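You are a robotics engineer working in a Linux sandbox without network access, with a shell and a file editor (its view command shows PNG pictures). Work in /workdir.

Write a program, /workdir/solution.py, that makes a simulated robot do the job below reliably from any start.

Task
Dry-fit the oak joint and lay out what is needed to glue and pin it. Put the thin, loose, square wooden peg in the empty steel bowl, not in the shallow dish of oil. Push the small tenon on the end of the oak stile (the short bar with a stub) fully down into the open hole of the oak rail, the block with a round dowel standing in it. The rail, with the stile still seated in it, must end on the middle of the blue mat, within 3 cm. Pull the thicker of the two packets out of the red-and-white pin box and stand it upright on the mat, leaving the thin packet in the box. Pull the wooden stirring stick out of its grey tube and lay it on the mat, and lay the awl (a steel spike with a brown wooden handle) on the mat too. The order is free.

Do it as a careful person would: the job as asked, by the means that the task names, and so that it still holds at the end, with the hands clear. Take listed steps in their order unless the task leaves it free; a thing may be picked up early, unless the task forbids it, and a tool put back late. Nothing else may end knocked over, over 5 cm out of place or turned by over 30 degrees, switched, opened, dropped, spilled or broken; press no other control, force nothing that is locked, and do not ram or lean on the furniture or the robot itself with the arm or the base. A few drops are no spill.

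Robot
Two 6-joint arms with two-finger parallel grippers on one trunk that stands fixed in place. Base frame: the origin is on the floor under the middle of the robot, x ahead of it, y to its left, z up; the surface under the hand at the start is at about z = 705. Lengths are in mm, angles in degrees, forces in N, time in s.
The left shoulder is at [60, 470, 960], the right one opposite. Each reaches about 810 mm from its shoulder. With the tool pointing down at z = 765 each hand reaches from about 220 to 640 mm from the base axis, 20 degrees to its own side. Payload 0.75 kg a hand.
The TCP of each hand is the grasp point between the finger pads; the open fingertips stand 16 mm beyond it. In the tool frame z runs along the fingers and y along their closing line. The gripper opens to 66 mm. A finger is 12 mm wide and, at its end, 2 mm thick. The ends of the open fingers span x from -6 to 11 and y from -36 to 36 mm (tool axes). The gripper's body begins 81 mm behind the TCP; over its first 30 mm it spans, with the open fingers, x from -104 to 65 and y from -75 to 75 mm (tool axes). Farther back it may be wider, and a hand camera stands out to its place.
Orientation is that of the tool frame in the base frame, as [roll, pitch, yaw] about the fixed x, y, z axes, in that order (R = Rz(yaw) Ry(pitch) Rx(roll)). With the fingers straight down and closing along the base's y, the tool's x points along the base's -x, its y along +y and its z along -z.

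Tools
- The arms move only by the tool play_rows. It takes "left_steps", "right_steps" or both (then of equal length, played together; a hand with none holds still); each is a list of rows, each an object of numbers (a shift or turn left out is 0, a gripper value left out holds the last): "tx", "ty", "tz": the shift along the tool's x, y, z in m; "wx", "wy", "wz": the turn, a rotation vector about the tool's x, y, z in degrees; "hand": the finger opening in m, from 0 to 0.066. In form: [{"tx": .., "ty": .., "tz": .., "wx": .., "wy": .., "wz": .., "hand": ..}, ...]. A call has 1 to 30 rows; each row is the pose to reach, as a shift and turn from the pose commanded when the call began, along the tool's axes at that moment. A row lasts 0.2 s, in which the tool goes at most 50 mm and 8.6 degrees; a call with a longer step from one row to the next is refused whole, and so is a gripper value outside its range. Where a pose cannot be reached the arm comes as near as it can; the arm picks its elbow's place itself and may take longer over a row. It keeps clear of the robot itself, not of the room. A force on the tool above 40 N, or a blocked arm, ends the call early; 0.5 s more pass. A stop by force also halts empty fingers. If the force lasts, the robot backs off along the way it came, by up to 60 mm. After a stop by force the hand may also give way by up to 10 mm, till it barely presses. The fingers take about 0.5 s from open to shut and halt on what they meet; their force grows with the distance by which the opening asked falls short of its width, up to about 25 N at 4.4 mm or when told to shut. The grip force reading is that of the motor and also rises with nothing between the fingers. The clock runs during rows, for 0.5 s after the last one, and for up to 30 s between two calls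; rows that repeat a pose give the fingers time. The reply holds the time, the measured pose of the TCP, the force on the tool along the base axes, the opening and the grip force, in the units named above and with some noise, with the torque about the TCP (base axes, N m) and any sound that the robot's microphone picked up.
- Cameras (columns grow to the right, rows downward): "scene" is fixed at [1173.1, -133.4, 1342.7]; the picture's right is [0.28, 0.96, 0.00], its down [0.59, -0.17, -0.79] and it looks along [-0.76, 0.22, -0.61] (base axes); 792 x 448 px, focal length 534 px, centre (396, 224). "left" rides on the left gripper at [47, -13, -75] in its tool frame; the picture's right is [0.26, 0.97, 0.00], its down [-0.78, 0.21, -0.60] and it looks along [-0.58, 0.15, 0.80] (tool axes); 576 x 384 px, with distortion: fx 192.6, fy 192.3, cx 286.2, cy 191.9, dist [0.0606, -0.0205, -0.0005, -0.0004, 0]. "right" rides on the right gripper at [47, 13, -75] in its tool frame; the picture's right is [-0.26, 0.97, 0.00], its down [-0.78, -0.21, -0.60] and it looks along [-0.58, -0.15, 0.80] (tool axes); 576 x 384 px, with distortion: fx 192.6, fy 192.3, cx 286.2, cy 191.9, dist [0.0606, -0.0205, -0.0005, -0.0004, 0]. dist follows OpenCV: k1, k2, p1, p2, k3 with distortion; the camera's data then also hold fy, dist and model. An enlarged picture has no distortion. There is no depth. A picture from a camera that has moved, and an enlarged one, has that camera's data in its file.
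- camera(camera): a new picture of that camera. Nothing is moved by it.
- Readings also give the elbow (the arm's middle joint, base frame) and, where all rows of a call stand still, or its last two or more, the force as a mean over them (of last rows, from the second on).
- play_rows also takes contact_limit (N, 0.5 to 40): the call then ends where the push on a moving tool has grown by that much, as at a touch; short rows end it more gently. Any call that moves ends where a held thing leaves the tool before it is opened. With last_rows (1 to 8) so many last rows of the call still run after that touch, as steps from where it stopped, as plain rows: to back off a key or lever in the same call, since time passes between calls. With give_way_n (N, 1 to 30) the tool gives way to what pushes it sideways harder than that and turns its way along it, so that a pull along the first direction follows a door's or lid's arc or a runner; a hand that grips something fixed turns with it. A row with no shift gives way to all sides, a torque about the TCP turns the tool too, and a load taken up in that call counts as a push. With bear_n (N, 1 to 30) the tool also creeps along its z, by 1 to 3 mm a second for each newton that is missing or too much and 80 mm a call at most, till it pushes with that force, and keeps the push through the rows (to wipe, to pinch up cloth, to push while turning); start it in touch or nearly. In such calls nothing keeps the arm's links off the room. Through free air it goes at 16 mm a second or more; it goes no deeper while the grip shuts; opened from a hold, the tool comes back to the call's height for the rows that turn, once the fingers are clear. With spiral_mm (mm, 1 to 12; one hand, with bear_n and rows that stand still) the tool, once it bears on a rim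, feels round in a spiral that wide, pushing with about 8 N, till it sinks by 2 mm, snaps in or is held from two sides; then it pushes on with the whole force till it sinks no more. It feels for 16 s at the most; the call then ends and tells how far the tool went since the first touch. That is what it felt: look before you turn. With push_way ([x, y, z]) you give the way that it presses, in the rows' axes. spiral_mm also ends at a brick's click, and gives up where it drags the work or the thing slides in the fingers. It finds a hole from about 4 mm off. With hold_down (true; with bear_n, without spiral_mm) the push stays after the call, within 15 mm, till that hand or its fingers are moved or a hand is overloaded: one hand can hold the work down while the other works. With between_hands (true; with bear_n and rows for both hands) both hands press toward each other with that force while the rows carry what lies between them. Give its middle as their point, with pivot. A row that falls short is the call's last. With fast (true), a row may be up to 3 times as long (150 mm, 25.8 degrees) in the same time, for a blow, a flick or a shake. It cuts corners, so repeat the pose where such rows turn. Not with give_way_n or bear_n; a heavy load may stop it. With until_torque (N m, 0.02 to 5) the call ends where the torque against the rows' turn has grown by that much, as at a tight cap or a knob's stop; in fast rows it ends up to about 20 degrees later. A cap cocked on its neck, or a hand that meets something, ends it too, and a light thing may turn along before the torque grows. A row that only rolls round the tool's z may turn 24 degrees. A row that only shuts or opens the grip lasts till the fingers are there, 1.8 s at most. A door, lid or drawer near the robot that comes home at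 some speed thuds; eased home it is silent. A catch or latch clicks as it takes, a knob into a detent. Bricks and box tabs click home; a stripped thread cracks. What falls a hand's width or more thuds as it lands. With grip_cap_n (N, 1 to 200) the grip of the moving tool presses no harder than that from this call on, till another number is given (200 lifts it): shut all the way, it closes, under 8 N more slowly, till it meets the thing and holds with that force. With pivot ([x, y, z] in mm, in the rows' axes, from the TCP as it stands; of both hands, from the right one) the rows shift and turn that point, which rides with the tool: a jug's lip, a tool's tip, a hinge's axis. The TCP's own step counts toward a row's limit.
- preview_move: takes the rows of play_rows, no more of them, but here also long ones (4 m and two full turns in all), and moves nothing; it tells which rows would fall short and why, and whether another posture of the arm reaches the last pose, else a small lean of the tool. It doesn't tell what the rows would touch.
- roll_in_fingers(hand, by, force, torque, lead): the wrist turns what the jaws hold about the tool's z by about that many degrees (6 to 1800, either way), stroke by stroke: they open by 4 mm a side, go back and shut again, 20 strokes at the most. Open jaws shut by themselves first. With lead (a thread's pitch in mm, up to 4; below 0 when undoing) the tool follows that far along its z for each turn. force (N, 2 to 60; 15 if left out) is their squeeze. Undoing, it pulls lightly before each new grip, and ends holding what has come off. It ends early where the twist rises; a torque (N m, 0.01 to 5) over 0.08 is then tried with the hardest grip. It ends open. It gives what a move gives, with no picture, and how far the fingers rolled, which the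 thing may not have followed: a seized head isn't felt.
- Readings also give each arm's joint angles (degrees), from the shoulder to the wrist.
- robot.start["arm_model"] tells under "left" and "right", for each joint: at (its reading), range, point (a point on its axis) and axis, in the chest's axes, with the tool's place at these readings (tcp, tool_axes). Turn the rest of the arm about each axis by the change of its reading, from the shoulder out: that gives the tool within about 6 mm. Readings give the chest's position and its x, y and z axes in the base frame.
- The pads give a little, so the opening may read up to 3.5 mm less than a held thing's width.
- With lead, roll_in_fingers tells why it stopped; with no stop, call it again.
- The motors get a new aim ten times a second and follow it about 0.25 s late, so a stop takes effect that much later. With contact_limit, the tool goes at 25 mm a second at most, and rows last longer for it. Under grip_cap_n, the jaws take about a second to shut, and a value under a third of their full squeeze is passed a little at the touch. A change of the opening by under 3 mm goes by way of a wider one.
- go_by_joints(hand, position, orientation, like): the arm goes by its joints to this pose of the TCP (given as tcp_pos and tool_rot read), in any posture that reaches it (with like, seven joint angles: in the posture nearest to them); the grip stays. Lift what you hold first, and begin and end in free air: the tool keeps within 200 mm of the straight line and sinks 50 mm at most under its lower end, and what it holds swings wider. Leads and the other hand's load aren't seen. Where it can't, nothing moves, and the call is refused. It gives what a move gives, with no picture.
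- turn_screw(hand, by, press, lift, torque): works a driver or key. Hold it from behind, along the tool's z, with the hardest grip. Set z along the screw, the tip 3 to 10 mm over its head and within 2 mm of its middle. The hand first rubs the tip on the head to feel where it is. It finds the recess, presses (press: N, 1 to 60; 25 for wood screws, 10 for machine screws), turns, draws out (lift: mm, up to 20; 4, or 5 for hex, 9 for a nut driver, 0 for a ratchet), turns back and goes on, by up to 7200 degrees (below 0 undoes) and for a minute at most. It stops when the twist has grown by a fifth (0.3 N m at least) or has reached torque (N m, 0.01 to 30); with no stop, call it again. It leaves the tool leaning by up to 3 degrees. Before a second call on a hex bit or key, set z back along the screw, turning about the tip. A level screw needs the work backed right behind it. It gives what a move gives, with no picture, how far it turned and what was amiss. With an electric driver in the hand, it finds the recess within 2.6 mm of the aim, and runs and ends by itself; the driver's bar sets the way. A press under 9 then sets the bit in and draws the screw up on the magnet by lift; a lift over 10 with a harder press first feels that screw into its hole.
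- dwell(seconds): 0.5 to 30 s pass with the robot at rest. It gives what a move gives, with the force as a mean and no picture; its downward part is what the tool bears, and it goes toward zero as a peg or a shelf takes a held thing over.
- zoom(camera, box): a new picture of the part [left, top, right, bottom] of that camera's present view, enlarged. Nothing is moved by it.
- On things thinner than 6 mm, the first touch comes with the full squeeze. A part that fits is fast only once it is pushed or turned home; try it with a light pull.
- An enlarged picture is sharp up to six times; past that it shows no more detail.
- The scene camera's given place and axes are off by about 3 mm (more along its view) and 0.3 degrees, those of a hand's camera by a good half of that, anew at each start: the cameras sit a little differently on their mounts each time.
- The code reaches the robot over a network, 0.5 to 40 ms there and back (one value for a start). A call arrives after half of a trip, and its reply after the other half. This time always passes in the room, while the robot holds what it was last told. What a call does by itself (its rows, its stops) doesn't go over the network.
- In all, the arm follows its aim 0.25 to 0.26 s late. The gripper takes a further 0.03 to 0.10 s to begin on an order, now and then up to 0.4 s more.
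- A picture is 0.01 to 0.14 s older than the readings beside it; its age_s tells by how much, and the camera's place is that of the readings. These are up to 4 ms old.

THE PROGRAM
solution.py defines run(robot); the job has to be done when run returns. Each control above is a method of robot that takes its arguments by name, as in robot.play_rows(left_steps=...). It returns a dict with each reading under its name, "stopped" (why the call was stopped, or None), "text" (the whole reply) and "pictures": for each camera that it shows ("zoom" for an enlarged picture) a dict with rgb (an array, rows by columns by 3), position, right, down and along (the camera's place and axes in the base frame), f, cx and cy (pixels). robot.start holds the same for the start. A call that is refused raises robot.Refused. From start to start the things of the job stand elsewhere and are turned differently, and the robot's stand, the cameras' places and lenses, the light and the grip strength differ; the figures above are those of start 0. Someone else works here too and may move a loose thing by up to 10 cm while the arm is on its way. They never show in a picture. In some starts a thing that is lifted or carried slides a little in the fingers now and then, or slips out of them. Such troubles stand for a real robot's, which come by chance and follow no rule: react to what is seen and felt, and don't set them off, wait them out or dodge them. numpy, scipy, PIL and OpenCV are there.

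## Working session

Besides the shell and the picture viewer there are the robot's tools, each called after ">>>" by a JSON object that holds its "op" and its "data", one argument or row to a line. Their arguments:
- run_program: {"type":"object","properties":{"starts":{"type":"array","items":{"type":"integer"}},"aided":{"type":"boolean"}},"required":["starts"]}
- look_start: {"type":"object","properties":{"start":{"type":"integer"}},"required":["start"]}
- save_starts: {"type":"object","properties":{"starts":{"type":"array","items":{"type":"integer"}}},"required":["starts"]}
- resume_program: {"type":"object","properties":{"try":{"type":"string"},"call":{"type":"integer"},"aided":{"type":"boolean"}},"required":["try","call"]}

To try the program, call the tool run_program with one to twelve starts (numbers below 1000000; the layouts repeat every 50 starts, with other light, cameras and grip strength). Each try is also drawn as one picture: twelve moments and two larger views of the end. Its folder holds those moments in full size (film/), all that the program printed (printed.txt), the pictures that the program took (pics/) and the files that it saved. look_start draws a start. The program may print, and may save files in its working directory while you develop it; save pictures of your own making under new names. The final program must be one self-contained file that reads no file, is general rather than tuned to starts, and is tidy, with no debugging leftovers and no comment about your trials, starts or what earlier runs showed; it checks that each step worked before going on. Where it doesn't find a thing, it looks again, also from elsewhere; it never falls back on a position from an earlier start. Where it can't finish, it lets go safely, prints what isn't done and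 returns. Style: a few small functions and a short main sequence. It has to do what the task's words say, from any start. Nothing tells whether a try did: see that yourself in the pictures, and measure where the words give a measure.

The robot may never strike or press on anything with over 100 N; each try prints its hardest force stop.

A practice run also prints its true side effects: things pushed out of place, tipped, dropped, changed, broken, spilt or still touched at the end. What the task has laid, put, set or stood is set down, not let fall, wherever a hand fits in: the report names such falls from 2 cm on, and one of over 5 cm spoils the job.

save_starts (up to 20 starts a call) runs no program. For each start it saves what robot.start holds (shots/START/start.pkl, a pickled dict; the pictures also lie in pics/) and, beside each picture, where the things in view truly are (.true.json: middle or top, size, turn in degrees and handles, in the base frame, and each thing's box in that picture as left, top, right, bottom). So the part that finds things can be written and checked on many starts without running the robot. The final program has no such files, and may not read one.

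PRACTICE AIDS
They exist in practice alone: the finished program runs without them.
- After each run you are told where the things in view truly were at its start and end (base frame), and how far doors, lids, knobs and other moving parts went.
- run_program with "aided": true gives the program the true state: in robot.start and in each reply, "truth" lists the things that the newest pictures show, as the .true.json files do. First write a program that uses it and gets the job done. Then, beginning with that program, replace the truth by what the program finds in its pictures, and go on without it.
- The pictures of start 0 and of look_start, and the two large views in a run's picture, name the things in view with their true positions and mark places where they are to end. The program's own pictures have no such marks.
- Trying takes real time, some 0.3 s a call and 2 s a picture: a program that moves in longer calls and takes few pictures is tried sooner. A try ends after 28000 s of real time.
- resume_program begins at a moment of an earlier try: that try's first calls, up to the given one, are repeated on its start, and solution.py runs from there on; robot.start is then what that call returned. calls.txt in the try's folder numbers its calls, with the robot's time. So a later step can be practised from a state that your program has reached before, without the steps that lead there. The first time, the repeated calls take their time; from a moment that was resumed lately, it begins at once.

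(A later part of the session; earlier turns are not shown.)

```bash
cd /workdir; ls; ls dev runs; wc -l src/*.py; cat src/s1_*.py src/s2_*.py
```

```text
dev
pics
runs
shots
solution.py
src
start0
summ.py
summ2.py
dev:
S.py
a1.py
a2.py
a3.py
a4.py
a5.py
a6.py
a7.py
b1.py
b2.py
b3.py
c1.py
c2.py
c3.py
c4.py
c5.py
c6.py
c7.py
c8.py
col.py
common.py
d1.py
d10.py
d11.py
d2.py
d3.py
d4.py
d5.py
d6.py
d7.py
d8.py
d9.py
e1.py
e1p.py
e1q.py
ed.py
fr.py
g1.py
hooks.py
lg.py
mk.py
p1.py
p2.py
plib.py
sh.py
src_bak1
sumplan.py
t_plan.py
tools.py
vis0.py

runs:
003_start0
004_start0
005_start1
006_start0
007_start1
007_start13
007_start18
007_start19
007_start2
007_start3
007_start32
007_start6
007_start7
007_start9
008_start0
009_start0
010_start0
011_start0
011_start2
011_start5
012_start0
012_start18
012_start2
012_start5
  242 src/s1_geometry.py
  204 src/s2_vision.py
  320 src/s3_world.py
  179 src/s4_motion.py
  220 src/s5_plan.py
  241 src/s6_task.py
 1406 total
"""Dry-fit the oak joint and lay out the pin packet, the stirring stick and the awl.

The things are found by matching their shapes to the camera pictures. One Kalman filter
holds their poses together with the errors of the arms and cameras, so that every look
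also calibrates the robot. Grips, set-down places and paths are chosen by reach and
clearance. Lengths are in mm, angles in degrees, poses are 4 x 4 matrices in the base frame.
"""
from contextlib import suppress
from functools import lru_cache
from itertools import product

import cv2
import numpy as np
from numpy.linalg import inv, norm
from scipy.spatial import ConvexHull, cKDTree
from scipy.spatial.transform import Rotation

TABLE = 705.0
SIDES = ("left", "right")


class Setback(Exception):
    """A step did not work out; the thing has to be looked for and tried again."""


# ---------------------------------------------------------------- poses

def shift(x=0.0, y=0.0, z=0.0):
    offset = np.stack(np.broadcast_arrays(x, y, z), -1)
    pose = np.tile(np.eye(4), offset.shape[:-1] + (1, 1))
    pose[..., :3, 3] = offset
    return pose


def turn(axis, angle):
    i, j = {"x": (1, 2), "y": (2, 0), "z": (0, 1)}[axis]
    angle = np.radians(angle)
    pose = np.tile(np.eye(4), np.shape(angle) + (1, 1))
    pose[..., i, i] = pose[..., j, j] = np.cos(angle)
    pose[..., j, i], pose[..., i, j] = np.sin(angle), -np.sin(angle)
    return pose


def twist(six):
    """The pose given by a shift and a rotation vector."""
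    six = np.asarray(six, float)
    pose = shift(*np.moveaxis(six[..., :3], -1, 0))
    pose[..., :3, :3] = Rotation.from_rotvec(six[..., 3:], degrees=True).as_matrix()
    return pose


def between(a, b):
    """The shift and rotation vector, in the axes of pose a, that lead to pose b."""
    step = inv(a) @ b
    spin = Rotation.from_matrix(step[..., :3, :3]).as_rotvec(degrees=True)
    return np.concatenate([step[..., :3, 3], spin], -1)


def apply(pose, points):
    return points @ np.swapaxes(pose[..., :3, :3], -1, -2) + pose[..., None, :3, 3]


def chain(*groups):
    """All products of one pose out of each group."""
    poses = np.eye(4)[None]
    for group in groups:
        poses = (poses[:, None] @ np.reshape(group, (1, -1, 4, 4))).reshape(-1, 4, 4)
    return poses


def span(low, high, step):
    return np.arange(low, high + step / 2, step)


def grid(xs, ys, zs=0.0):
    return shift(*np.meshgrid(xs, ys, zs)).reshape(-1, 4, 4)


def heading(pose):
    return np.degrees(np.arctan2(pose[..., 1, 0], pose[..., 0, 0]))


# ---------------------------------------------------------------- shapes

def block(length, width, height, at=(0, 0, 0)):
    signs = np.array([[x, y, z] for x in (-1, 1) for y in (-1, 1) for z in (-1, 1)])
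    return signs * [length, width, height] / 2 + at


def lathe(profile, axis="z", at=(0, 0, 0), sides=24):
    """The corners of a round body; the profile lists (place on the axis, radius)."""
    angles = np.arange(sides) * 2 * np.pi / sides
    points = np.array([[r * np.cos(a), r * np.sin(a), h] for h, r in profile for a in angles])
    return (points if axis == "z" else points[:, [2, 0, 1]]) + at


class Shape:
    """A union of convex parts, with points along its edges and on its skin."""

    def __init__(self, *parts, spacing=4.0, open_top=False):
        self.open_top, self.corners, self.planes = open_top, np.vstack(parts), []
        self.centre = (self.corners.min(0) + self.corners.max(0)) / 2
        self.radius = norm(self.corners - self.centre, axis=1).max()
        edges, skin, rng = [], [], np.random.default_rng(0)
        for points in parts:
            hull = ConvexHull(points)
            self.planes.append(np.unique(hull.equations.round(4), axis=0))
            for i, (face, normal) in enumerate(zip(points[hull.simplices], hull.equations[:, :3])):
                area = norm(np.cross(face[1] - face[0], face[2] - face[0])) / 2
                if not (open_top and abs(normal[2]) > 0.99 and face[0, 2] > 0):
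                    skin.append(rng.dirichlet([1, 1, 1], int(area / spacing ** 2 + rng.random())) @ face)
                for k, j in enumerate(hull.neighbors[i]):
                    (a, b), other = np.delete(face, k, 0), hull.equations[j, :3]
                    count = round(norm(b - a) / spacing)
                    if j > i and normal @ other < 0.9999:
                        edges += [np.r_[a + (b - a) * (n + 0.5) / count, (b - a) / norm(b - a), normal, other]
                                  for n in range(count)]
        self.edge, self.along, *self.normals = np.split(np.array(edges), 4, axis=1)
        self.skin = rng.permutation(np.vstack(skin))
        self.points = np.vstack([self.corners, self.edge, self.skin])

    def outline(self, eyes):
        """For each eye (in the shape's axes), which edge points lie on a contour or a sharp edge."""
        one, two = (eyes @ n.T > (self.edge * n).sum(1) for n in self.normals)
        return (one != two) | (one & ((self.normals[0] * self.normals[1]).sum(1) < 0.5))

    def hit(self, eye, rays):
        """How many ray lengths from the eye each ray meets the shape, or infinity."""
        found = np.full(len(rays), np.inf)
        aside = norm(np.cross(self.centre - eye, rays), axis=1) / norm(rays, axis=1)
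        near = np.flatnonzero(aside < self.radius)
        for planes in self.planes:
            rate = rays[near] @ planes[:, :3].T
            reach = -(planes[:, :3] @ eye + planes[:, 3] + 0.2) / np.where(rate == 0, 1e-9, rate)
            entries = np.where(rate < 0, reach, -np.inf)
            first, last = entries.max(1), np.where(rate < 0, np.inf, reach).min(1)
            meets = (first > 0) & (first < last)
            if self.open_top:
                first = np.where(planes[entries.argmax(1), 2] > 0.99, last, first)
            found[near] = np.minimum(found[near], np.where(meets, first, np.inf))
        return found

    def distance(self, points):
        """The least distance of the points from the shape, negative inside, at most 30."""
        box = (points > self.corners.min(0) - 30) & (points < self.corners.max(0) + 30)
        points = points[box.all(1)]
        return min((points @ p[:, :3].T + p[:, 3]).max(1).min(initial=30) for p in self.planes)


SHAPES = {
    "mat": Shape(block(320, 200, 4), spacing=10),
    "rail": Shape(block(150, 60, 40), block(12, 12, 0.02, (-40, 0, 20)),
                  lathe([(20, 5), (66, 5)], at=(40, 0, 0), sides=10), spacing=3),
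    "stile": Shape(block(90, 40, 30, (-12.5, 0, 0)), block(25, 10, 10, (45, 0, 0)), spacing=3),
    "bowl": Shape(lathe([(-23, 25), (-13, 43), (0, 52.5), (23, 60)], sides=36), spacing=5, open_top=True),
    "box": Shape(block(130, 85, 75), block(124, 79, 0.02, (0, 0, 37.5)), open_top=True),
    "packet": Shape(block(90, 44, 86)),
    "thin packet": Shape(block(70, 20, 108)),
    "tube": Shape(lathe([(-55, 24), (55, 24)]), lathe([(54.98, 21), (55, 21)]), open_top=True),
    "stick": Shape(block(200, 16, 6)),
    "awl": Shape(lathe([(-65, 7.4), (-53, 18.8), (-25.5, 16.8), (0, 7.5)], "x"),
                 lathe([(0, 7.5), (10, 7.5)], "x"), lathe([(10, 2.5), (65, 2.5)], "x", sides=8), spacing=3),
    "peg": Shape(block(60, 10, 10), spacing=2),
}
BEAM, BEAM_POSE = Shape(block(120, 1200, 40), spacing=12), shift(110, 0, 813)
LINK = Shape(block(340, 70, 70, (150, 0, 0)), spacing=50)
FINGER_EDGE = np.array([[14.1, 51.1, -15], [9.1, 32.8, 15.8], [-0.9, 32.6, 15.8], [-11.6, 35.4, -15]])
MORTISE = shift(-40, 0, 20)
TENON_LENGTH, TENON_TIP = 25.0, 57.5
SEATS = chain(MORTISE, turn("z", span(0, 270, 90)), shift(z=TENON_TIP - TENON_LENGTH), turn("y", 90))


@lru_cache(maxsize=None)
def hand_shape(gap, stroke=0):
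    """The gripper in the tool's axes, with the fingers that far apart and the room they sweep in a stroke."""
    sections = [(16, -3, 11, 2), (-45, -26, 28, 28), (-68, -24, 24, 28)]
    fingers = [np.array([[x, side * (gap / 2 + y), z] for z, left, right, thick in sections
                         for x in (left, right) for y in (-stroke / 2, thick)]) for side in (-1, 1)]
    return Shape(*fingers, block(66, 150, 36, (0, 0, -84)), block(44, 44, 26, (50, 0, -77)),
                 block(76, 46, 50, (-68, 0, -104)), block(70, 70, 130, (0, 0, -165)), spacing=50)


def resting(name):
    """The ways in which a thing can lie, as poses over the point of the surface beneath it."""
    rolls = {"peg": span(0, 270, 90), "stile": span(0, 270, 90), "stick": span(0, 180, 180),
             "awl": np.array([0, -15, 15, -30, 30, -45, 45, -60, 60])}.get(name, np.zeros(1))
    poses = turn("y", 4 if name == "awl" else 0) @ turn("x", rolls)
    return shift(z=-apply(poses, SHAPES[name].corners)[..., 2].min(1)) @ poses


# ---------------------------------------------------------------- arm kinematics

UPPER_ARM, FOREARM, HAND_LENGTH, ELBOW_OFFSET = 305.9, 300.0, 199.7, 11.31
JOINT_LOW = np.array([-170, -95, 24, -168, 10, -168])
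JOINT_HIGH = np.array([170, 68.5, 170, 168, 120, 168])


def shoulder(side):
    return np.array([60, 470 if side == "left" else -470, 960])


def links(side, joints):
    """The poses of the upper arm, the forearm and the tool."""
    q, sign = np.moveaxis(joints, -1, 0), -1 if side == "left" else 1
    upper = shift(*shoulder(side)) @ turn("z", sign * q[0]) @ turn("y", q[1] + ELBOW_OFFSET - 90)
    fore = upper @ shift(UPPER_ARM) @ turn("y", q[2] - ELBOW_OFFSET)
    wrist = fore @ shift(FOREARM) @ turn("x", sign * q[3]) @ turn("y", q[4]) @ turn("x", sign * q[5])
    return upper, fore, wrist @ shift(HAND_LENGTH) @ turn("y", 90)


def forward(side, joints):
    return links(side, joints)[2]


def backward(side, poses):
    """The joint angles, elbow up and wrist bent forward, that give the tool poses."""
    sign = -1 if side == "left" else 1
    x, y, z = np.moveaxis(poses[..., :3, 3] - HAND_LENGTH * poses[..., :3, 2] - shoulder(side), -1, 0)
    far, swing = np.sqrt(x * x + y * y + z * z), np.degrees(np.arctan2(y, x))

    def corner(a, b, opposite):
        return np.degrees(np.arccos(np.clip((a * a + b * b - opposite ** 2) / (2 * a * b), -1, 1)))

    bend = 180 - corner(UPPER_ARM, FOREARM, far)
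    dip = np.degrees(np.arctan2(-z, np.hypot(x, y))) - corner(UPPER_ARM, far, FOREARM)
    m = turn("y", -dip - bend) @ turn("z", -swing) @ poses @ turn("y", -90)
    wrist = np.degrees([np.arctan2(m[..., 1, 0], -m[..., 2, 0]), np.arccos(np.clip(m[..., 0, 0], -1, 1)),
                        np.arctan2(m[..., 0, 1], m[..., 0, 2])])
    return np.stack([sign * swing, dip + 90 - ELBOW_OFFSET, bend + ELBOW_OFFSET,
                     sign * wrist[0], wrist[1], sign * wrist[2]], -1)


def leeway(joints):
    """The degrees left to the nearest joint limit, negative beyond it."""
    return np.minimum(joints - JOINT_LOW, JOINT_HIGH - joints).min(-1)


def tool_pose(point, yaw=0.0, lean=0.0):
    """Fingers down, their tips swung out by lean toward the direction yaw."""
    return shift(*point) @ turn("z", yaw) @ turn("y", 180 - lean)


# ---------------------------------------------------------------- pictures

# Colours as ranges of (lightness, red against blue, magenta against green), in logarithms
# and relative to the bench top, which takes out the light and the camera's colour cast.
BENCH = [(-0.35, -0.07, -0.04), (0.25, 0.09, 0.04)]
BLUE = [(-1.2, -0.85, -0.05), (-0.1, -0.35, 0.15)]
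OAK = [(-1.3, 0.2, -0.17), (0.2, 0.65, -0.02)]
PALE = [(-0.7, -0.04, -0.16), (0.4, 0.3, -0.04)]
STEEL = [(-1.2, -0.42, 0.01), (0.6, -0.15, 0.13)]
GREY = [(-1.2, -0.26, -0.03), (-0.12, 0.03, 0.07)]
BROWN = [(-1.5, -0.06, 0.0), (-0.25, 0.24, 0.1)]
WHITE = [(-0.5, -0.35, 0.01), (0.6, -0.1, 0.13)]
RED = [(-1.4, -0.1, 0.14), (0.3, 1.6, 1.3)]
COLOURS = {"mat": [BLUE], "rail": [OAK], "stile": [OAK], "bowl": [STEEL, GREY], "box": [GREY, WHITE, RED],
           "packet": [GREY, WHITE, RED], "thin packet": [GREY, WHITE, RED], "tube": [GREY],
           "stick": [PALE], "awl": [BROWN], "peg": [PALE], "bench": [BENCH]}


class View:
    """One picture without distortion, and the pose of its camera."""

    def __init__(self, camera, picture, benches):
        self.camera, self.masks, rgb = camera, {}, picture["rgb"]
        self.focal = np.array([picture["f"], picture.get("fy", picture["f"])])
        self.middle = np.array([picture["cx"], picture["cy"]]) - 0.5
        self.size = np.array(rgb.shape[1::-1])
        self.valid = np.ones(rgb.shape[:2], np.uint8)
        if "dist" in picture:
            lens = np.vstack([np.c_[np.diag(self.focal), self.middle], [0, 0, 1]]), np.array(picture["dist"], float)
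            rgb, self.valid = cv2.undistort(rgb, *lens), cv2.undistort(self.valid, *lens)
        self.valid = cv2.erode(self.valid, np.ones((9, 9)), borderValue=0) > 0
        self.given = shift(*picture["position"])
        axes = np.c_[picture["right"], picture["down"], picture["along"]]
        self.given[:3, :3] = Rotation.from_matrix(axes).as_matrix()
        self.pose, self.bodies = self.given, []
        smooth = cv2.GaussianBlur(rgb.astype(np.float32), (0, 0), 0.8)
        self.lab = cv2.cvtColor(smooth / 255, cv2.COLOR_RGB2Lab) * np.float32([1, 1.5, 1.5])
        self.tone = np.log(smooth + 8) @ np.float32([[1 / 3, 1, 1], [1 / 3, 0, -2], [1 / 3, -1, 1]])
        if camera not in benches:
            benches[camera] = self.bench_tone()
        self.tone -= benches[camera]

    def bench_tone(self):
        pixels, inside = self.pixels(grid(span(280, 720, 12), span(-400, 450, 12), TABLE)[:, :3, 3])
        tones = self.tone[pixels][inside]
        return np.median(tones[tones[:, 0] > np.percentile(tones[:, 0], 50)], axis=0)

    def project(self, points):
        """The picture coordinates and the depth of points of the room."""
        local = (points - self.pose[:3, 3]) @ self.pose[:3, :3]
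        depth = np.maximum(local[..., 2], 1)
        return local[..., :2] / depth[..., None] * self.focal + self.middle, depth

    def index(self, spots):
        spots = np.clip(spots + 0.5, 0, self.size - 1).astype(int)
        return spots[..., 1], spots[..., 0]

    def sample(self, spots):
        return cv2.remap(self.lab, np.float32(spots), None, cv2.INTER_LINEAR, borderMode=cv2.BORDER_REPLICATE)

    def pixels(self, points, cover=None):
        """Where the points fall, and whether they are in the picture and not behind the cover."""
        spots, depth = self.project(points)
        rows, columns = self.index(spots)
        seen = self.valid[rows, columns]
        if cover is not None:
            seen &= depth < cover[rows // 3, columns // 3] + 3
        return (rows, columns), seen

    def first_hit(self, bodies, rays):
        """How far along the rays from the camera the first of the (shape, pose) bodies lies."""
        return np.min([shape.hit(apply(inv(pose), self.pose[None, :3, 3])[0], rays @ pose[:3, :3])
                       for shape, pose in bodies], axis=0)

    def cover(self, bodies):
        """A coarse depth picture of the bodies and the robot."""
        spots = np.stack(np.meshgrid(*(np.arange(1, n + 2, 3) for n in self.size)), -1)
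        rays = np.c_[(spots.reshape(-1, 2) - self.middle) / self.focal, np.ones(spots[..., 0].size)]
        depths = self.first_hit(bodies + self.bodies, rays @ self.pose[:3, :3].T)
        return cv2.erode(np.minimum(depths, 1e4).reshape(spots.shape[:2]), np.ones((3, 3)))

    def colour(self, name):
        """For each pixel, how well it suits the thing's colours, from 0 to 1."""
        if name not in self.masks:
            off = [(np.maximum(low - self.tone, self.tone - high) / [0.15, 0.05, 0.025]).max(-1)
                   for low, high in np.float32(COLOURS[name])]
            self.masks[name] = np.clip(1 - np.min(off, axis=0), 0, 1)
        return self.masks[name]

    def across(self, points, along):
        """The picture coordinates of edge points, the unit vectors across the edge, and the depth."""
        spots, depth = self.project(points)
        tangent = self.project(points + along)[0] - spots
        return spots, tangent[:, ::-1] * [1, -1] / (norm(tangent, axis=1, keepdims=True) + 1e-9), depth

    def colour_evidence(self, name, poses, cover, count=40):
        """Per pose: the share of the skin that shows the right colour, and the share in sight."""
        pixels, seen = self.pixels(apply(poses, SHAPES[name].skin[:count]), cover)
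        return np.array([(self.colour(name)[pixels] * seen).mean(1), seen.mean(1)])

    def edge_evidence(self, name, poses, cover, slack):
        """Per pose: the share of the outline with an edge within slack, and the share in sight."""
        shape, eyes = SHAPES[name], apply(inv(poses), self.pose[None, :3, 3])[:, 0]
        every = 1 if slack < 3 else 3
        which, point = np.nonzero(shape.outline(eyes)[:, ::every])
        point, axes = point * every, poses[which, :3, :3]
        points = np.einsum("nij,nj->ni", axes, shape.edge[point]) + poses[which, :3, 3]
        spots, across, depth = self.across(points, np.einsum("nij,nj->ni", axes, shape.along[point]))
        reach = across * np.maximum(slack * self.focal[0] / depth, 1.3)[:, None]
        step_across, step_along = (norm(self.lab[self.index(spots + r)] - self.lab[self.index(spots - r)], axis=1)
                                   for r in (reach, reach[:, ::-1] * [1, -1]))
        seen = self.pixels(points, cover)[1]
        strength = np.tanh(np.maximum(step_across - step_along, 0) / 8) * seen
        sums = [np.bincount(which, w, len(poses)) for w in (strength, seen, None)]
        return np.array(sums[:2]) / np.maximum(sums[2], 1)

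    def edge_offsets(self, name, pose, bodies, reach):
        """For the visible outline: pixels to the nearest edge, their slope by the pose, and a weight."""
        shape, eye = SHAPES[name], self.pose[:3, 3]
        keep = shape.outline(apply(inv(pose), eye[None]))[0]
        points, along = apply(pose, shape.edge[keep]), shape.along[keep] @ pose[:3, :3].T
        keep = self.pixels(points)[1] & (self.first_hit(bodies + self.bodies, points - eye) > 0.995)
        if keep.sum() < 5:
            return np.zeros(0), np.zeros((0, 6)), np.zeros(0)
        points = points[keep]
        spots, across, depth = self.across(points, along[keep])
        steps = span(-reach - 1.5, reach + 1.5, 0.5)
        lines = spots[:, None] + across[:, None] * steps[:, None]
        colours = sum(self.sample(lines + k * across[:, None, ::-1] * [1, -1]) for k in (-1.5, 0, 1.5)) / 3
        change = norm(colours[:, 4:] - colours[:, :-4], axis=2)
        before, here, after, steps = change[:, :-2], change[:, 1:-1], change[:, 2:], steps[3:-3]
        merit = (here >= after) * (here > before) * np.tanh(here / 12) * np.exp(-(steps / reach) ** 2)
        best = np.arange(len(points)), merit.argmax(1)
        offsets = steps[best[1]] + (before - after)[best] / np.minimum(before + after - 2 * here, -1e-6)[best] / 4
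        slope = np.stack([((self.project(points + 0.01 * axis)[0] - spots) * across).sum(1) * 100
                          for axis in pose[:3, :3].T], 1)
        slope = np.c_[slope, np.radians(np.cross(apply(inv(pose), points), slope))]
        return offsets, slope, np.tanh(here[best] / 8) ** 2 * (merit[best] > 0)


def support(name, poses, views, covers, slack):
    """How well the views bear out each pose of a thing, from 0 to 1, and how much they show."""
    colour = sum(v.colour_evidence(name, poses, c) for v, c in zip(views, covers))
    edges = sum(v.edge_evidence(name, poses, c, slack) for v, c in zip(views, covers))
    return np.sqrt(colour[0] / (colour[1] + 0.03)) * edges[0] / (edges[1] + 0.1), edges[1]


def climb(merit, start, spread, rounds=((1, 4), (0.6, 2.5), (0.3, 1.5), (0.12, 1)), count=150, freedoms=6):
    """Random search round a pose, ever closer, for the best merit(poses, slack)."""
    rng = np.random.default_rng(0)
    for scale, slack in rounds:
        poses = np.concatenate([start[None], spread(start, rng.normal(size=(count, freedoms)) * scale)])
        merits = merit(poses, slack)
        start = poses[merits.argmax()]
    return merits.max(), start


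def mount_error(view, mount):
    """How far a hand camera sits from its given place, told by the outline of the open fingers."""
    corners = apply(inv(mount), np.vstack([FINGER_EDGE, FINGER_EDGE * [1, -1, 1]])).reshape(2, -1, 3)
    sides = np.diff(corners, axis=1)
    points = (corners[:, :-1] + np.linspace(0.15, 0.85, 10)[:, None, None, None] * sides).reshape(-1, 3)
    view.pose = np.eye(4)
    across = view.across(points, np.tile(sides.reshape(-1, 3), (10, 1)) / 20)[1]

    def merit(offsets, slack):
        spots = view.project(points - offsets[:, None])[0]
        one, two = (view.sample(spots + side * slack * across)[..., 0] for side in (-1, 1))
        return np.tanh(abs(one - two) / 30).mean(1)

    return climb(merit, np.zeros(3), lambda offset, noise: offset + 2 * noise, count=500, freedoms=3)[1]


def scatter(error, axes=np.eye(4)):
    """A spread for climb that shifts and turns a pose about its middle, where its error allows."""
    def spread(pose, noise):
        centre = axes.copy()
        centre[:3, 3] = pose[:3, 3]
        return centre @ twist(noise * error * (np.array(error) > 0.5)) @ inv(centre) @ pose
    return spread


def best_pose(name, poses, views, covers, spread):
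    """The pose near one of the given ones that the views support best, with its support."""
    def merit(candidates, slack):
        score, shown = support(name, candidates, views, covers, slack)
        return score * np.minimum(shown / 0.4, 1)

    def tint(candidates):
        right, seen = sum(view.colour_evidence(name, candidates, cover, 16) for view, cover in zip(views, covers))
        return np.minimum(right / (seen + 0.02), 0.75) * (seen > 0.15)

    def best_first(candidates, rate, count):
        rates = np.concatenate([rate(part) for part in np.array_split(candidates, len(candidates) // 3000 + 1)])
        return candidates[np.argsort(-rates, kind="stable")[:count]]

    poses = best_first(np.random.default_rng(0).permutation(poses), tint, 12000)
    poses, results = best_first(poses, lambda part: merit(part, 4), 2000), []
    while len(poses) and len(results) < 6:
        results.append(climb(merit, poses[0], spread))
        poses = poses[norm(between(poses[0], poses) * [1, 1, 1, 0.5, 0.5, 0.5], axis=1) > 12]
    return max(results, key=lambda result: result[0])
```

```bash
cd /workdir; cat src/s3_*.py
```

```text
# ---------------------------------------------------------------- what is known

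# Standard deviations of the errors that the filter estimates.
SCENE_ERROR = [2.5, 2.5, 4, 0.25, 0.25, 0.25]
JOINT_ERROR = [0.9, 0.8, 1.2, 2.5, 2.0, 2.8]
SAG_ERROR = [0.4, 0.4, 0.4]
MOUNT_ERROR = [0.2, 0.2, 0.5, 0.12, 0.12, 0.12]
PLAY_ERROR = np.array([0.9, 0.9, 0.9, 0.25, 0.25, 0.25])
ON_SURFACE = [3, 3, 0.3, 0.2, 0.2, 3]
LEANING = [2.5, 2.5, 1.5, 2.5, 2.5, 6]
AGAINST_RIM = [0.6, 0.6, 0.3, 1.5, 1.5, 1.5]
IN_MORTISE = [0.6, 0.6, 1.5, 1, 1, 4]
IN_FINGERS = [3, 0.5, 3, 1, 4, 1]
SURE, FOUND, STILL_THERE, GONE, WELL_SHOWN = 0.62, 0.5, 0.36, 0.24, 0.3
BENCH_POINTS = grid(span(200, 700, 8), span(-420, 300, 8), TABLE)[:, :3, 3]
MOST_ZOOM = {"scene": 6, "left": 2, "right": 2}


class World:
    """The poses of the things and the errors of the arms and cameras, with their covariance."""

    def __init__(self, robot):
        self.robot, self.benches, self.things, self.mounts = robot, {}, {}, {}
        self.tool, self.joints, self.gap = {}, {}, {}
        arm = np.r_[JOINT_ERROR, SAG_ERROR, MOUNT_ERROR, PLAY_ERROR]
        errors = {"scene": SCENE_ERROR, "left": arm, "right": arm, **dict.fromkeys(SHAPES, ON_SURFACE)}
        ends = np.cumsum([len(e) for e in errors.values()])
        self.slots = {name: np.arange(end - len(e), end) for (name, e), end in zip(errors.items(), ends)}
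        self.state, self.covariance = np.zeros(ends[-1]), np.diag(np.concatenate(list(errors.values())) ** 2)
        self.bare = np.zeros(len(BENCH_POINTS), bool)
        self.read(robot.start)
        self.first = {camera: View(camera, picture, self.benches) for camera, picture in robot.start["pictures"].items()}
        for side in SIDES:
            self.mounts[side] = inv(self.tool[side]) @ self.first[side].given
            self.state[self.slots[side][9:12]] = mount_error(self.first[side], self.mounts[side])

    def read(self, reply):
        """Take over the arms' readings from a reply."""
        for side in SIDES:
            tool = shift(*reply[side + "_tcp_pos"])
            tool[:3, :3] = Rotation.from_euler("xyz", reply[side + "_tool_rot"], degrees=True).as_matrix()
            self.gap[side] = reply[side + "_finger_gap"]
            self.note_tool(side, tool)

    def note_tool(self, side, tool):
        """Take over a reading of the tool's pose; what is known of the hand's play fades as it moves."""
        keep = np.exp(-norm(between(self.tool.get(side, tool), tool) * [1, 1, 1, 4, 4, 4]) / 150)
        self.tool[side], self.joints[side] = tool, backward(side, tool)
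        slot = self.slots[side][15:]
        self.state[slot] *= keep
        self.covariance[slot] *= keep
        self.covariance[:, slot] *= keep
        self.covariance[slot, slot] += PLAY_ERROR ** 2 * (1 - keep ** 2)

    def joint_error(self, side, joints, state):
        """By how much the joints stand beyond their readings: an offset each, and the sag."""
        error = state[..., self.slots[side]]
        dips = np.radians(np.cumsum(joints[..., [1, 2, 4]], -1) - [80, 90, 90])
        return error[..., :6] + (error[..., 6:9] * np.cos(dips)) @ np.eye(6)[[1, 2, 4]]

    def hand_at(self, side, joints, state=None):
        """The true pose of a hand whose joints read so."""
        state = self.state if state is None else state
        return forward(side, joints + self.joint_error(side, joints, state)) @ twist(state[..., self.slots[side][15:]])

    def readings_for(self, side, poses):
        """What the joints have to read for the hand to be truly at the poses."""
        joints = backward(side, poses @ inv(twist(self.state[self.slots[side][15:]])))
        return joints - self.joint_error(side, joints, self.state)

    def pose(self, name, state=None):
        """The pose of a hand or a thing, for one state of the filter or many."""
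        state = self.state if state is None else state
        if name in SIDES:
            return self.hand_at(name, self.joints[name], state)
        carrier, pose, _ = self.things[name]
        centre = shift(*pose[:3, 3])
        pose = centre @ twist(state[..., self.slots[name]]) @ inv(centre) @ pose
        return pose if carrier is None else self.pose(carrier, state) @ pose

    def camera_pose(self, view, state):
        error = state[..., self.slots[view.camera]]
        if view.camera == "scene":
            return view.given @ twist(error)
        return self.pose(view.camera, state) @ self.mounts[view.camera] @ twist(error[..., 9:15])

    def carrier(self, name):
        """The hand or the other thing that a thing rides with, if any."""
        return self.things[name][0] if name in self.things else None

    def holder(self, name):
        """The hand that carries a thing, or the thing beneath it, if any."""
        carrier = self.carrier(name)
        return self.holder(carrier) if carrier in SHAPES else carrier

    def held(self, side):
        return next((name for name in self.things if self.carrier(name) == side), None)

    def missing(self):
        return [name for name in SHAPES if name not in self.things]

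    def put(self, name, pose, error=ON_SURFACE, carrier=None):
        """Believe a thing to be at the pose, riding with a hand or another thing if one is given."""
        slot = self.slots[name]
        self.things[name] = carrier, pose if carrier is None else inv(self.pose(carrier)) @ pose, error
        self.state[slot] = self.covariance[slot] = self.covariance[:, slot] = 0
        self.covariance[slot, slot] = np.square(error)

    def forget(self, name):
        self.things.pop(name, None)
        for rider in [other for other in self.things if self.carrier(other) == name]:
            self.forget(rider)

    def bodies(self, *without):
        return [(SHAPES[name], self.pose(name)) for name in self.things if name not in without]

    def arm_bodies(self, side):
        upper, fore, _ = links(side, self.joints[side])
        return [(LINK, upper), (LINK, fore), (hand_shape(round(self.gap[side])), self.pose(side))]

    def surroundings(self, *names):
        """The corners of a box round the things, with some room to spare."""
        points = np.vstack([apply(self.pose(name), SHAPES[name].corners) for name in names])
        return block(*np.ptp(points, axis=0) + 30, (points.min(0) + points.max(0)) / 2)

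    def height(self, points):
        """The height of the bench or the mat under the points."""
        if "mat" not in self.things:
            return np.full(points.shape[:-1], TABLE)
        return TABLE + 4.0 * (abs(apply(inv(self.pose("mat")), points)[..., :2]) < [160, 100]).all(-1)

    # -------- learning from pictures

    def look(self, *shots):
        """Take pictures in quick succession, as the arms creep, and learn from them.

        Each shot is a camera and the points round which its picture is enlarged, or None.
        """
        boxes = [(camera, None if points is None else self.zoom_box(camera, points)) for camera, points in shots]
        replies = [self.robot.zoom(camera=camera, box=box) if box else self.robot.camera(camera=camera)
                   for camera, box in boxes]
        views = [View(camera, *reply["pictures"].values(), self.benches) for (camera, _), reply in zip(shots, replies)]
        for view in views:
            if view.camera in SIDES:
                self.note_tool(view.camera, view.given @ inv(self.mounts[view.camera]))
        for view in views:
            self.learn(view)
        return views

    def zoom_box(self, camera, points):
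        """The part of a camera's view round the points; None if they aren't in it."""
        view = self.first[camera]
        view.pose = self.camera_pose(view, self.state)
        spots = view.project(points)[0]
        low, high = np.clip(spots.min(0), 0, view.size), np.clip(spots.max(0), 0, view.size)
        half = view.size / 2 * np.clip(((high - low) / view.size).max(), 1 / MOST_ZOOM[camera], 1)
        middle = np.clip((low + high) / 2, half, view.size - half)
        return [int(v) for v in np.r_[middle - half, middle + half]] if (high > low).all() else None

    def aim(self, view):
        view.pose = self.camera_pose(view, self.state)
        view.bodies = self.arm_bodies("left") + self.arm_bodies("right") + [(BEAM, BEAM_POSE)]

    def learn(self, view):
        """Correct the filter by the things that a new picture shows in their places."""
        prior = self.state.copy()
        self.aim(view)
        self.align(view)
        view.support = {name: self.check(name, [view]) for name in self.things}
        self.refine([view], [name for name in self.things if view.support[name][0] > STILL_THERE], prior)
        pixels, seen = view.pixels(BENCH_POINTS, view.cover(self.bodies()))
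        self.bare |= seen & (view.colour("bench")[pixels] > 0.7)

    def check(self, name, views):
        """How well the views bear out a thing's pose, and how much of it they show."""
        pose, breadth = self.pose(name), np.median(np.ptp(SHAPES[name].corners, axis=0))
        views = [view for view in views if breadth * view.focal[0] > 9 * norm((pose - view.pose)[:3, 3])]
        if not views:
            return 0, 0
        score, shown = support(name, pose[None], views, [view.cover(self.bodies(name)) for view in views], 2.5)
        return score[0] * (shown[0] + 0.1) / max(shown[0], 0.1), shown[0]

    def align(self, view):
        """Bring a hand camera's pose near enough for the outlines to be fitted."""
        slot, names = self.slots[view.camera], [name for name in self.things if self.holder(name) is None]
        root = np.linalg.cholesky(self.covariance[np.ix_(slot, slot)])

        def spread(state, noise):
            states = np.tile(state, (len(noise), 1))
            states[:, slot] += noise @ root.T
            return states

        def merit(states, slack):
            moves = view.pose @ inv(self.camera_pose(view, states))
            total = np.zeros(len(states))
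            for name in names:
                score, shown = support(name, moves @ self.pose(name), [view], [cover], slack)
                total += score * shown * SHAPES[name].radius
            return total

        scatter = spread(self.state, np.random.default_rng(0).normal(size=(50, len(slot))))
        doubt = norm(between(view.pose, self.camera_pose(view, scatter))[:, 3:], axis=1).mean()
        if names and view.camera in SIDES and doubt > 0.7:
            cover, rounds = view.cover([]), ((1.2, 12), (0.6, 7), (0.35, 4), (0.2, 3), (0.1, 2))
            self.state = climb(merit, self.state, spread, rounds, 400, len(slot))[1]
            self.aim(view)

    def refine(self, views, names, prior):
        """Fit the outlines of the things to the views: an iterated, outlier-proof filter step."""
        if not names or not views:
            self.state = prior
            return
        unit = np.eye(len(self.state))
        for name in names:
            carrier, _, error = self.things[name]
            self.covariance[self.slots[name], self.slots[name]] += np.square(error) * (0.05 if carrier in SIDES else 0.005)
        for reach in (9, 6, 4, 3, 2, 2):
            parts, probes = [], self.state + np.vstack([0 * self.state, 0.01 * unit])
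            for view in views:
                self.aim(view)
                camera, bodies = inv(self.camera_pose(view, probes)), self.bodies()
                for name in names:
                    offsets, slope, weight = view.edge_offsets(name, self.pose(name), bodies, reach)
                    seen = camera @ self.pose(name, probes)
                    parts.append((offsets, slope @ between(seen[0], seen[1:]).T * 100, weight))
            offsets, slope, weight = (np.concatenate(p) for p in zip(*parts))
            step = 0 * self.state
            for scale in reach / np.arange(1, 5):
                weighted = slope.T * weight / (1 + ((offsets - slope @ step) / scale) ** 2) / 5
                system = unit + self.covariance @ weighted @ slope
                step = np.linalg.solve(system, self.covariance @ weighted @ offsets + prior - self.state)
            self.state = self.state + step
        covariance = np.linalg.solve(system, self.covariance)
        self.covariance = (covariance + covariance.T) / 2
        for view in views:
            self.aim(view)

    # -------- finding things

    def lying(self, name, views):
        """The poses in which a thing may lie on a free part of the bench, where its colour shows."""
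        rest = resting(name)[:2 if name == "stile" else 1]
        spots = grid(span(190, 820, 6), span(-450, 480, 6), TABLE)
        spots[:, 2, 3] = self.height(spots[:, :3, 3])
        middles = spots[:, :3, 3] + [0, 0, rest[0, 2, 3]]
        fits, seen = sum(np.array([view.colour(name)[pixels] * seen, seen])
                         for view in views for pixels, seen in [view.pixels(middles)])
        fits /= seen + 0.01
        for shape, pose in self.bodies("mat", name) if name != "mat" else []:
            fits *= (abs(apply(inv(pose), middles) - shape.centre) > np.ptp(shape.corners, axis=0) / 2).any(1)
        full_turn = {"bowl": 0, "tube": 0, "rail": 350, "stile": 350, "awl": 350}.get(name, 175)
        yaws = turn("z", span(0, full_turn, 5 if name in ("mat", "stick") else 10))
        return chain(spots[np.argsort(-fits)[:np.clip((fits > 0.25).sum(), 1, 4000)]], yaws, rest)

    def nested(self, name):
        """The poses in which a thing may sit on or in another one, their error, and that other thing."""
        def within(length, width, height, yaws):
            return chain(grid(span(-length, length, 3), span(-width, width, 3), height), turn("z", yaws))

        nests = []
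        if name == "peg":
            nests = [(within(72, 27, 25, span(0, 170, 10)), ON_SURFACE, "rail"),
                     (within(15, 15, -11, span(0, 170, 10)), LEANING, "bowl")]
        elif name in ("packet", "thin packet"):
            length, width, height = SHAPES[name].corners.max(0)
            nests = [(within(62 - length, 39.5 - width, height - 33.5, span(-10, 10, 5)), ON_SURFACE, "box")]
        elif name == "stile":
            nests = [(chain(shift(z=span(0, 21, 3)), SEATS), IN_MORTISE, "rail")]
        elif name == "stick":
            leans = span(3, 15, 1)
            leaning = shift(16, 0, 55) @ turn("y", leans) @ shift(z=100 - 106 / np.cos(np.radians(leans)))
            nests = [(chain(turn("z", span(0, 357, 3)), leaning, turn("y", 90)), AGAINST_RIM, "tube")]
        return [(self.pose(carrier) @ poses, error, carrier) for poses, error, carrier in nests if carrier in self.things]

    def find(self, name, views, enough=FOUND):
        """Search the views for a thing; tell whether it was found."""
        covers = [view.cover(self.bodies("mat", name)) for view in views]
        finds = [(*best_pose(name, poses, views, covers, scatter(error)), error, carrier)
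                 for poses, error, carrier in self.nested(name)]
        if max([find[0] for find in finds], default=0) < SURE:
            taken = [np.where(cover < 1e4, 0, cover) for cover in covers]
            score, pose = best_pose(name, self.lying(name, views), views, taken, scatter(ON_SURFACE))
            finds.append((score - 0.05 * bool(finds), pose, ON_SURFACE, None))
        score, *whereabouts = max(finds, key=lambda find: find[0])
        if score > enough:
            self.put(name, *whereabouts)
            self.refine([view for view in views if view.camera == "scene" or view is views[-1]], [name], self.state)
        return score > enough

    def track(self, name, views):
        """Follow a thing that has slid a little, on its surface or in the fingers."""
        covers = [view.cover(self.bodies(name)) for view in views]
        pose, (carrier, _, error), corners = self.pose(name), self.things[name], SHAPES[name].corners
        before, in_sight = support(name, pose[None], views, covers, 1.5)

        def slid(poses):
            return norm(apply(poses - pose, corners), axis=-1).max(-1)

        def merit(poses, slack):
            score, shown = support(name, poses, views, covers, slack)
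            return score * np.minimum(1.1 * shown / (in_sight + 1e-9), 1) - 0.004 * slid(poses)

        spread = scatter(error, self.pose(carrier) if carrier else np.eye(4))
        score, moved = climb(merit, pose, spread, ((4, 7), (2, 5), (1, 3.5), (0.5, 2), (0.2, 1.5)), 300)
        if slid(moved) > 2.5 and score > max(before[0] + 0.08, STILL_THERE):
            self.put(name, moved, error, carrier)
            self.refine(views, [name], self.state)

    def review(self, views, names=()):
        """Check the named things closely and the others in passing; search anew for those in doubt."""
        for name in (name for name in SHAPES if name in self.things):
            score, shown = self.check(name, views)
            if shown > WELL_SHOWN and score < SURE if name in names else shown > 0.5 and score < STILL_THERE:
                self.track(name, views)
                score = self.check(name, views)[0]
                if score < STILL_THERE and not self.holder(name) and not self.find(name, views):
                    if score < GONE or name in names:
                        self.forget(name)
```

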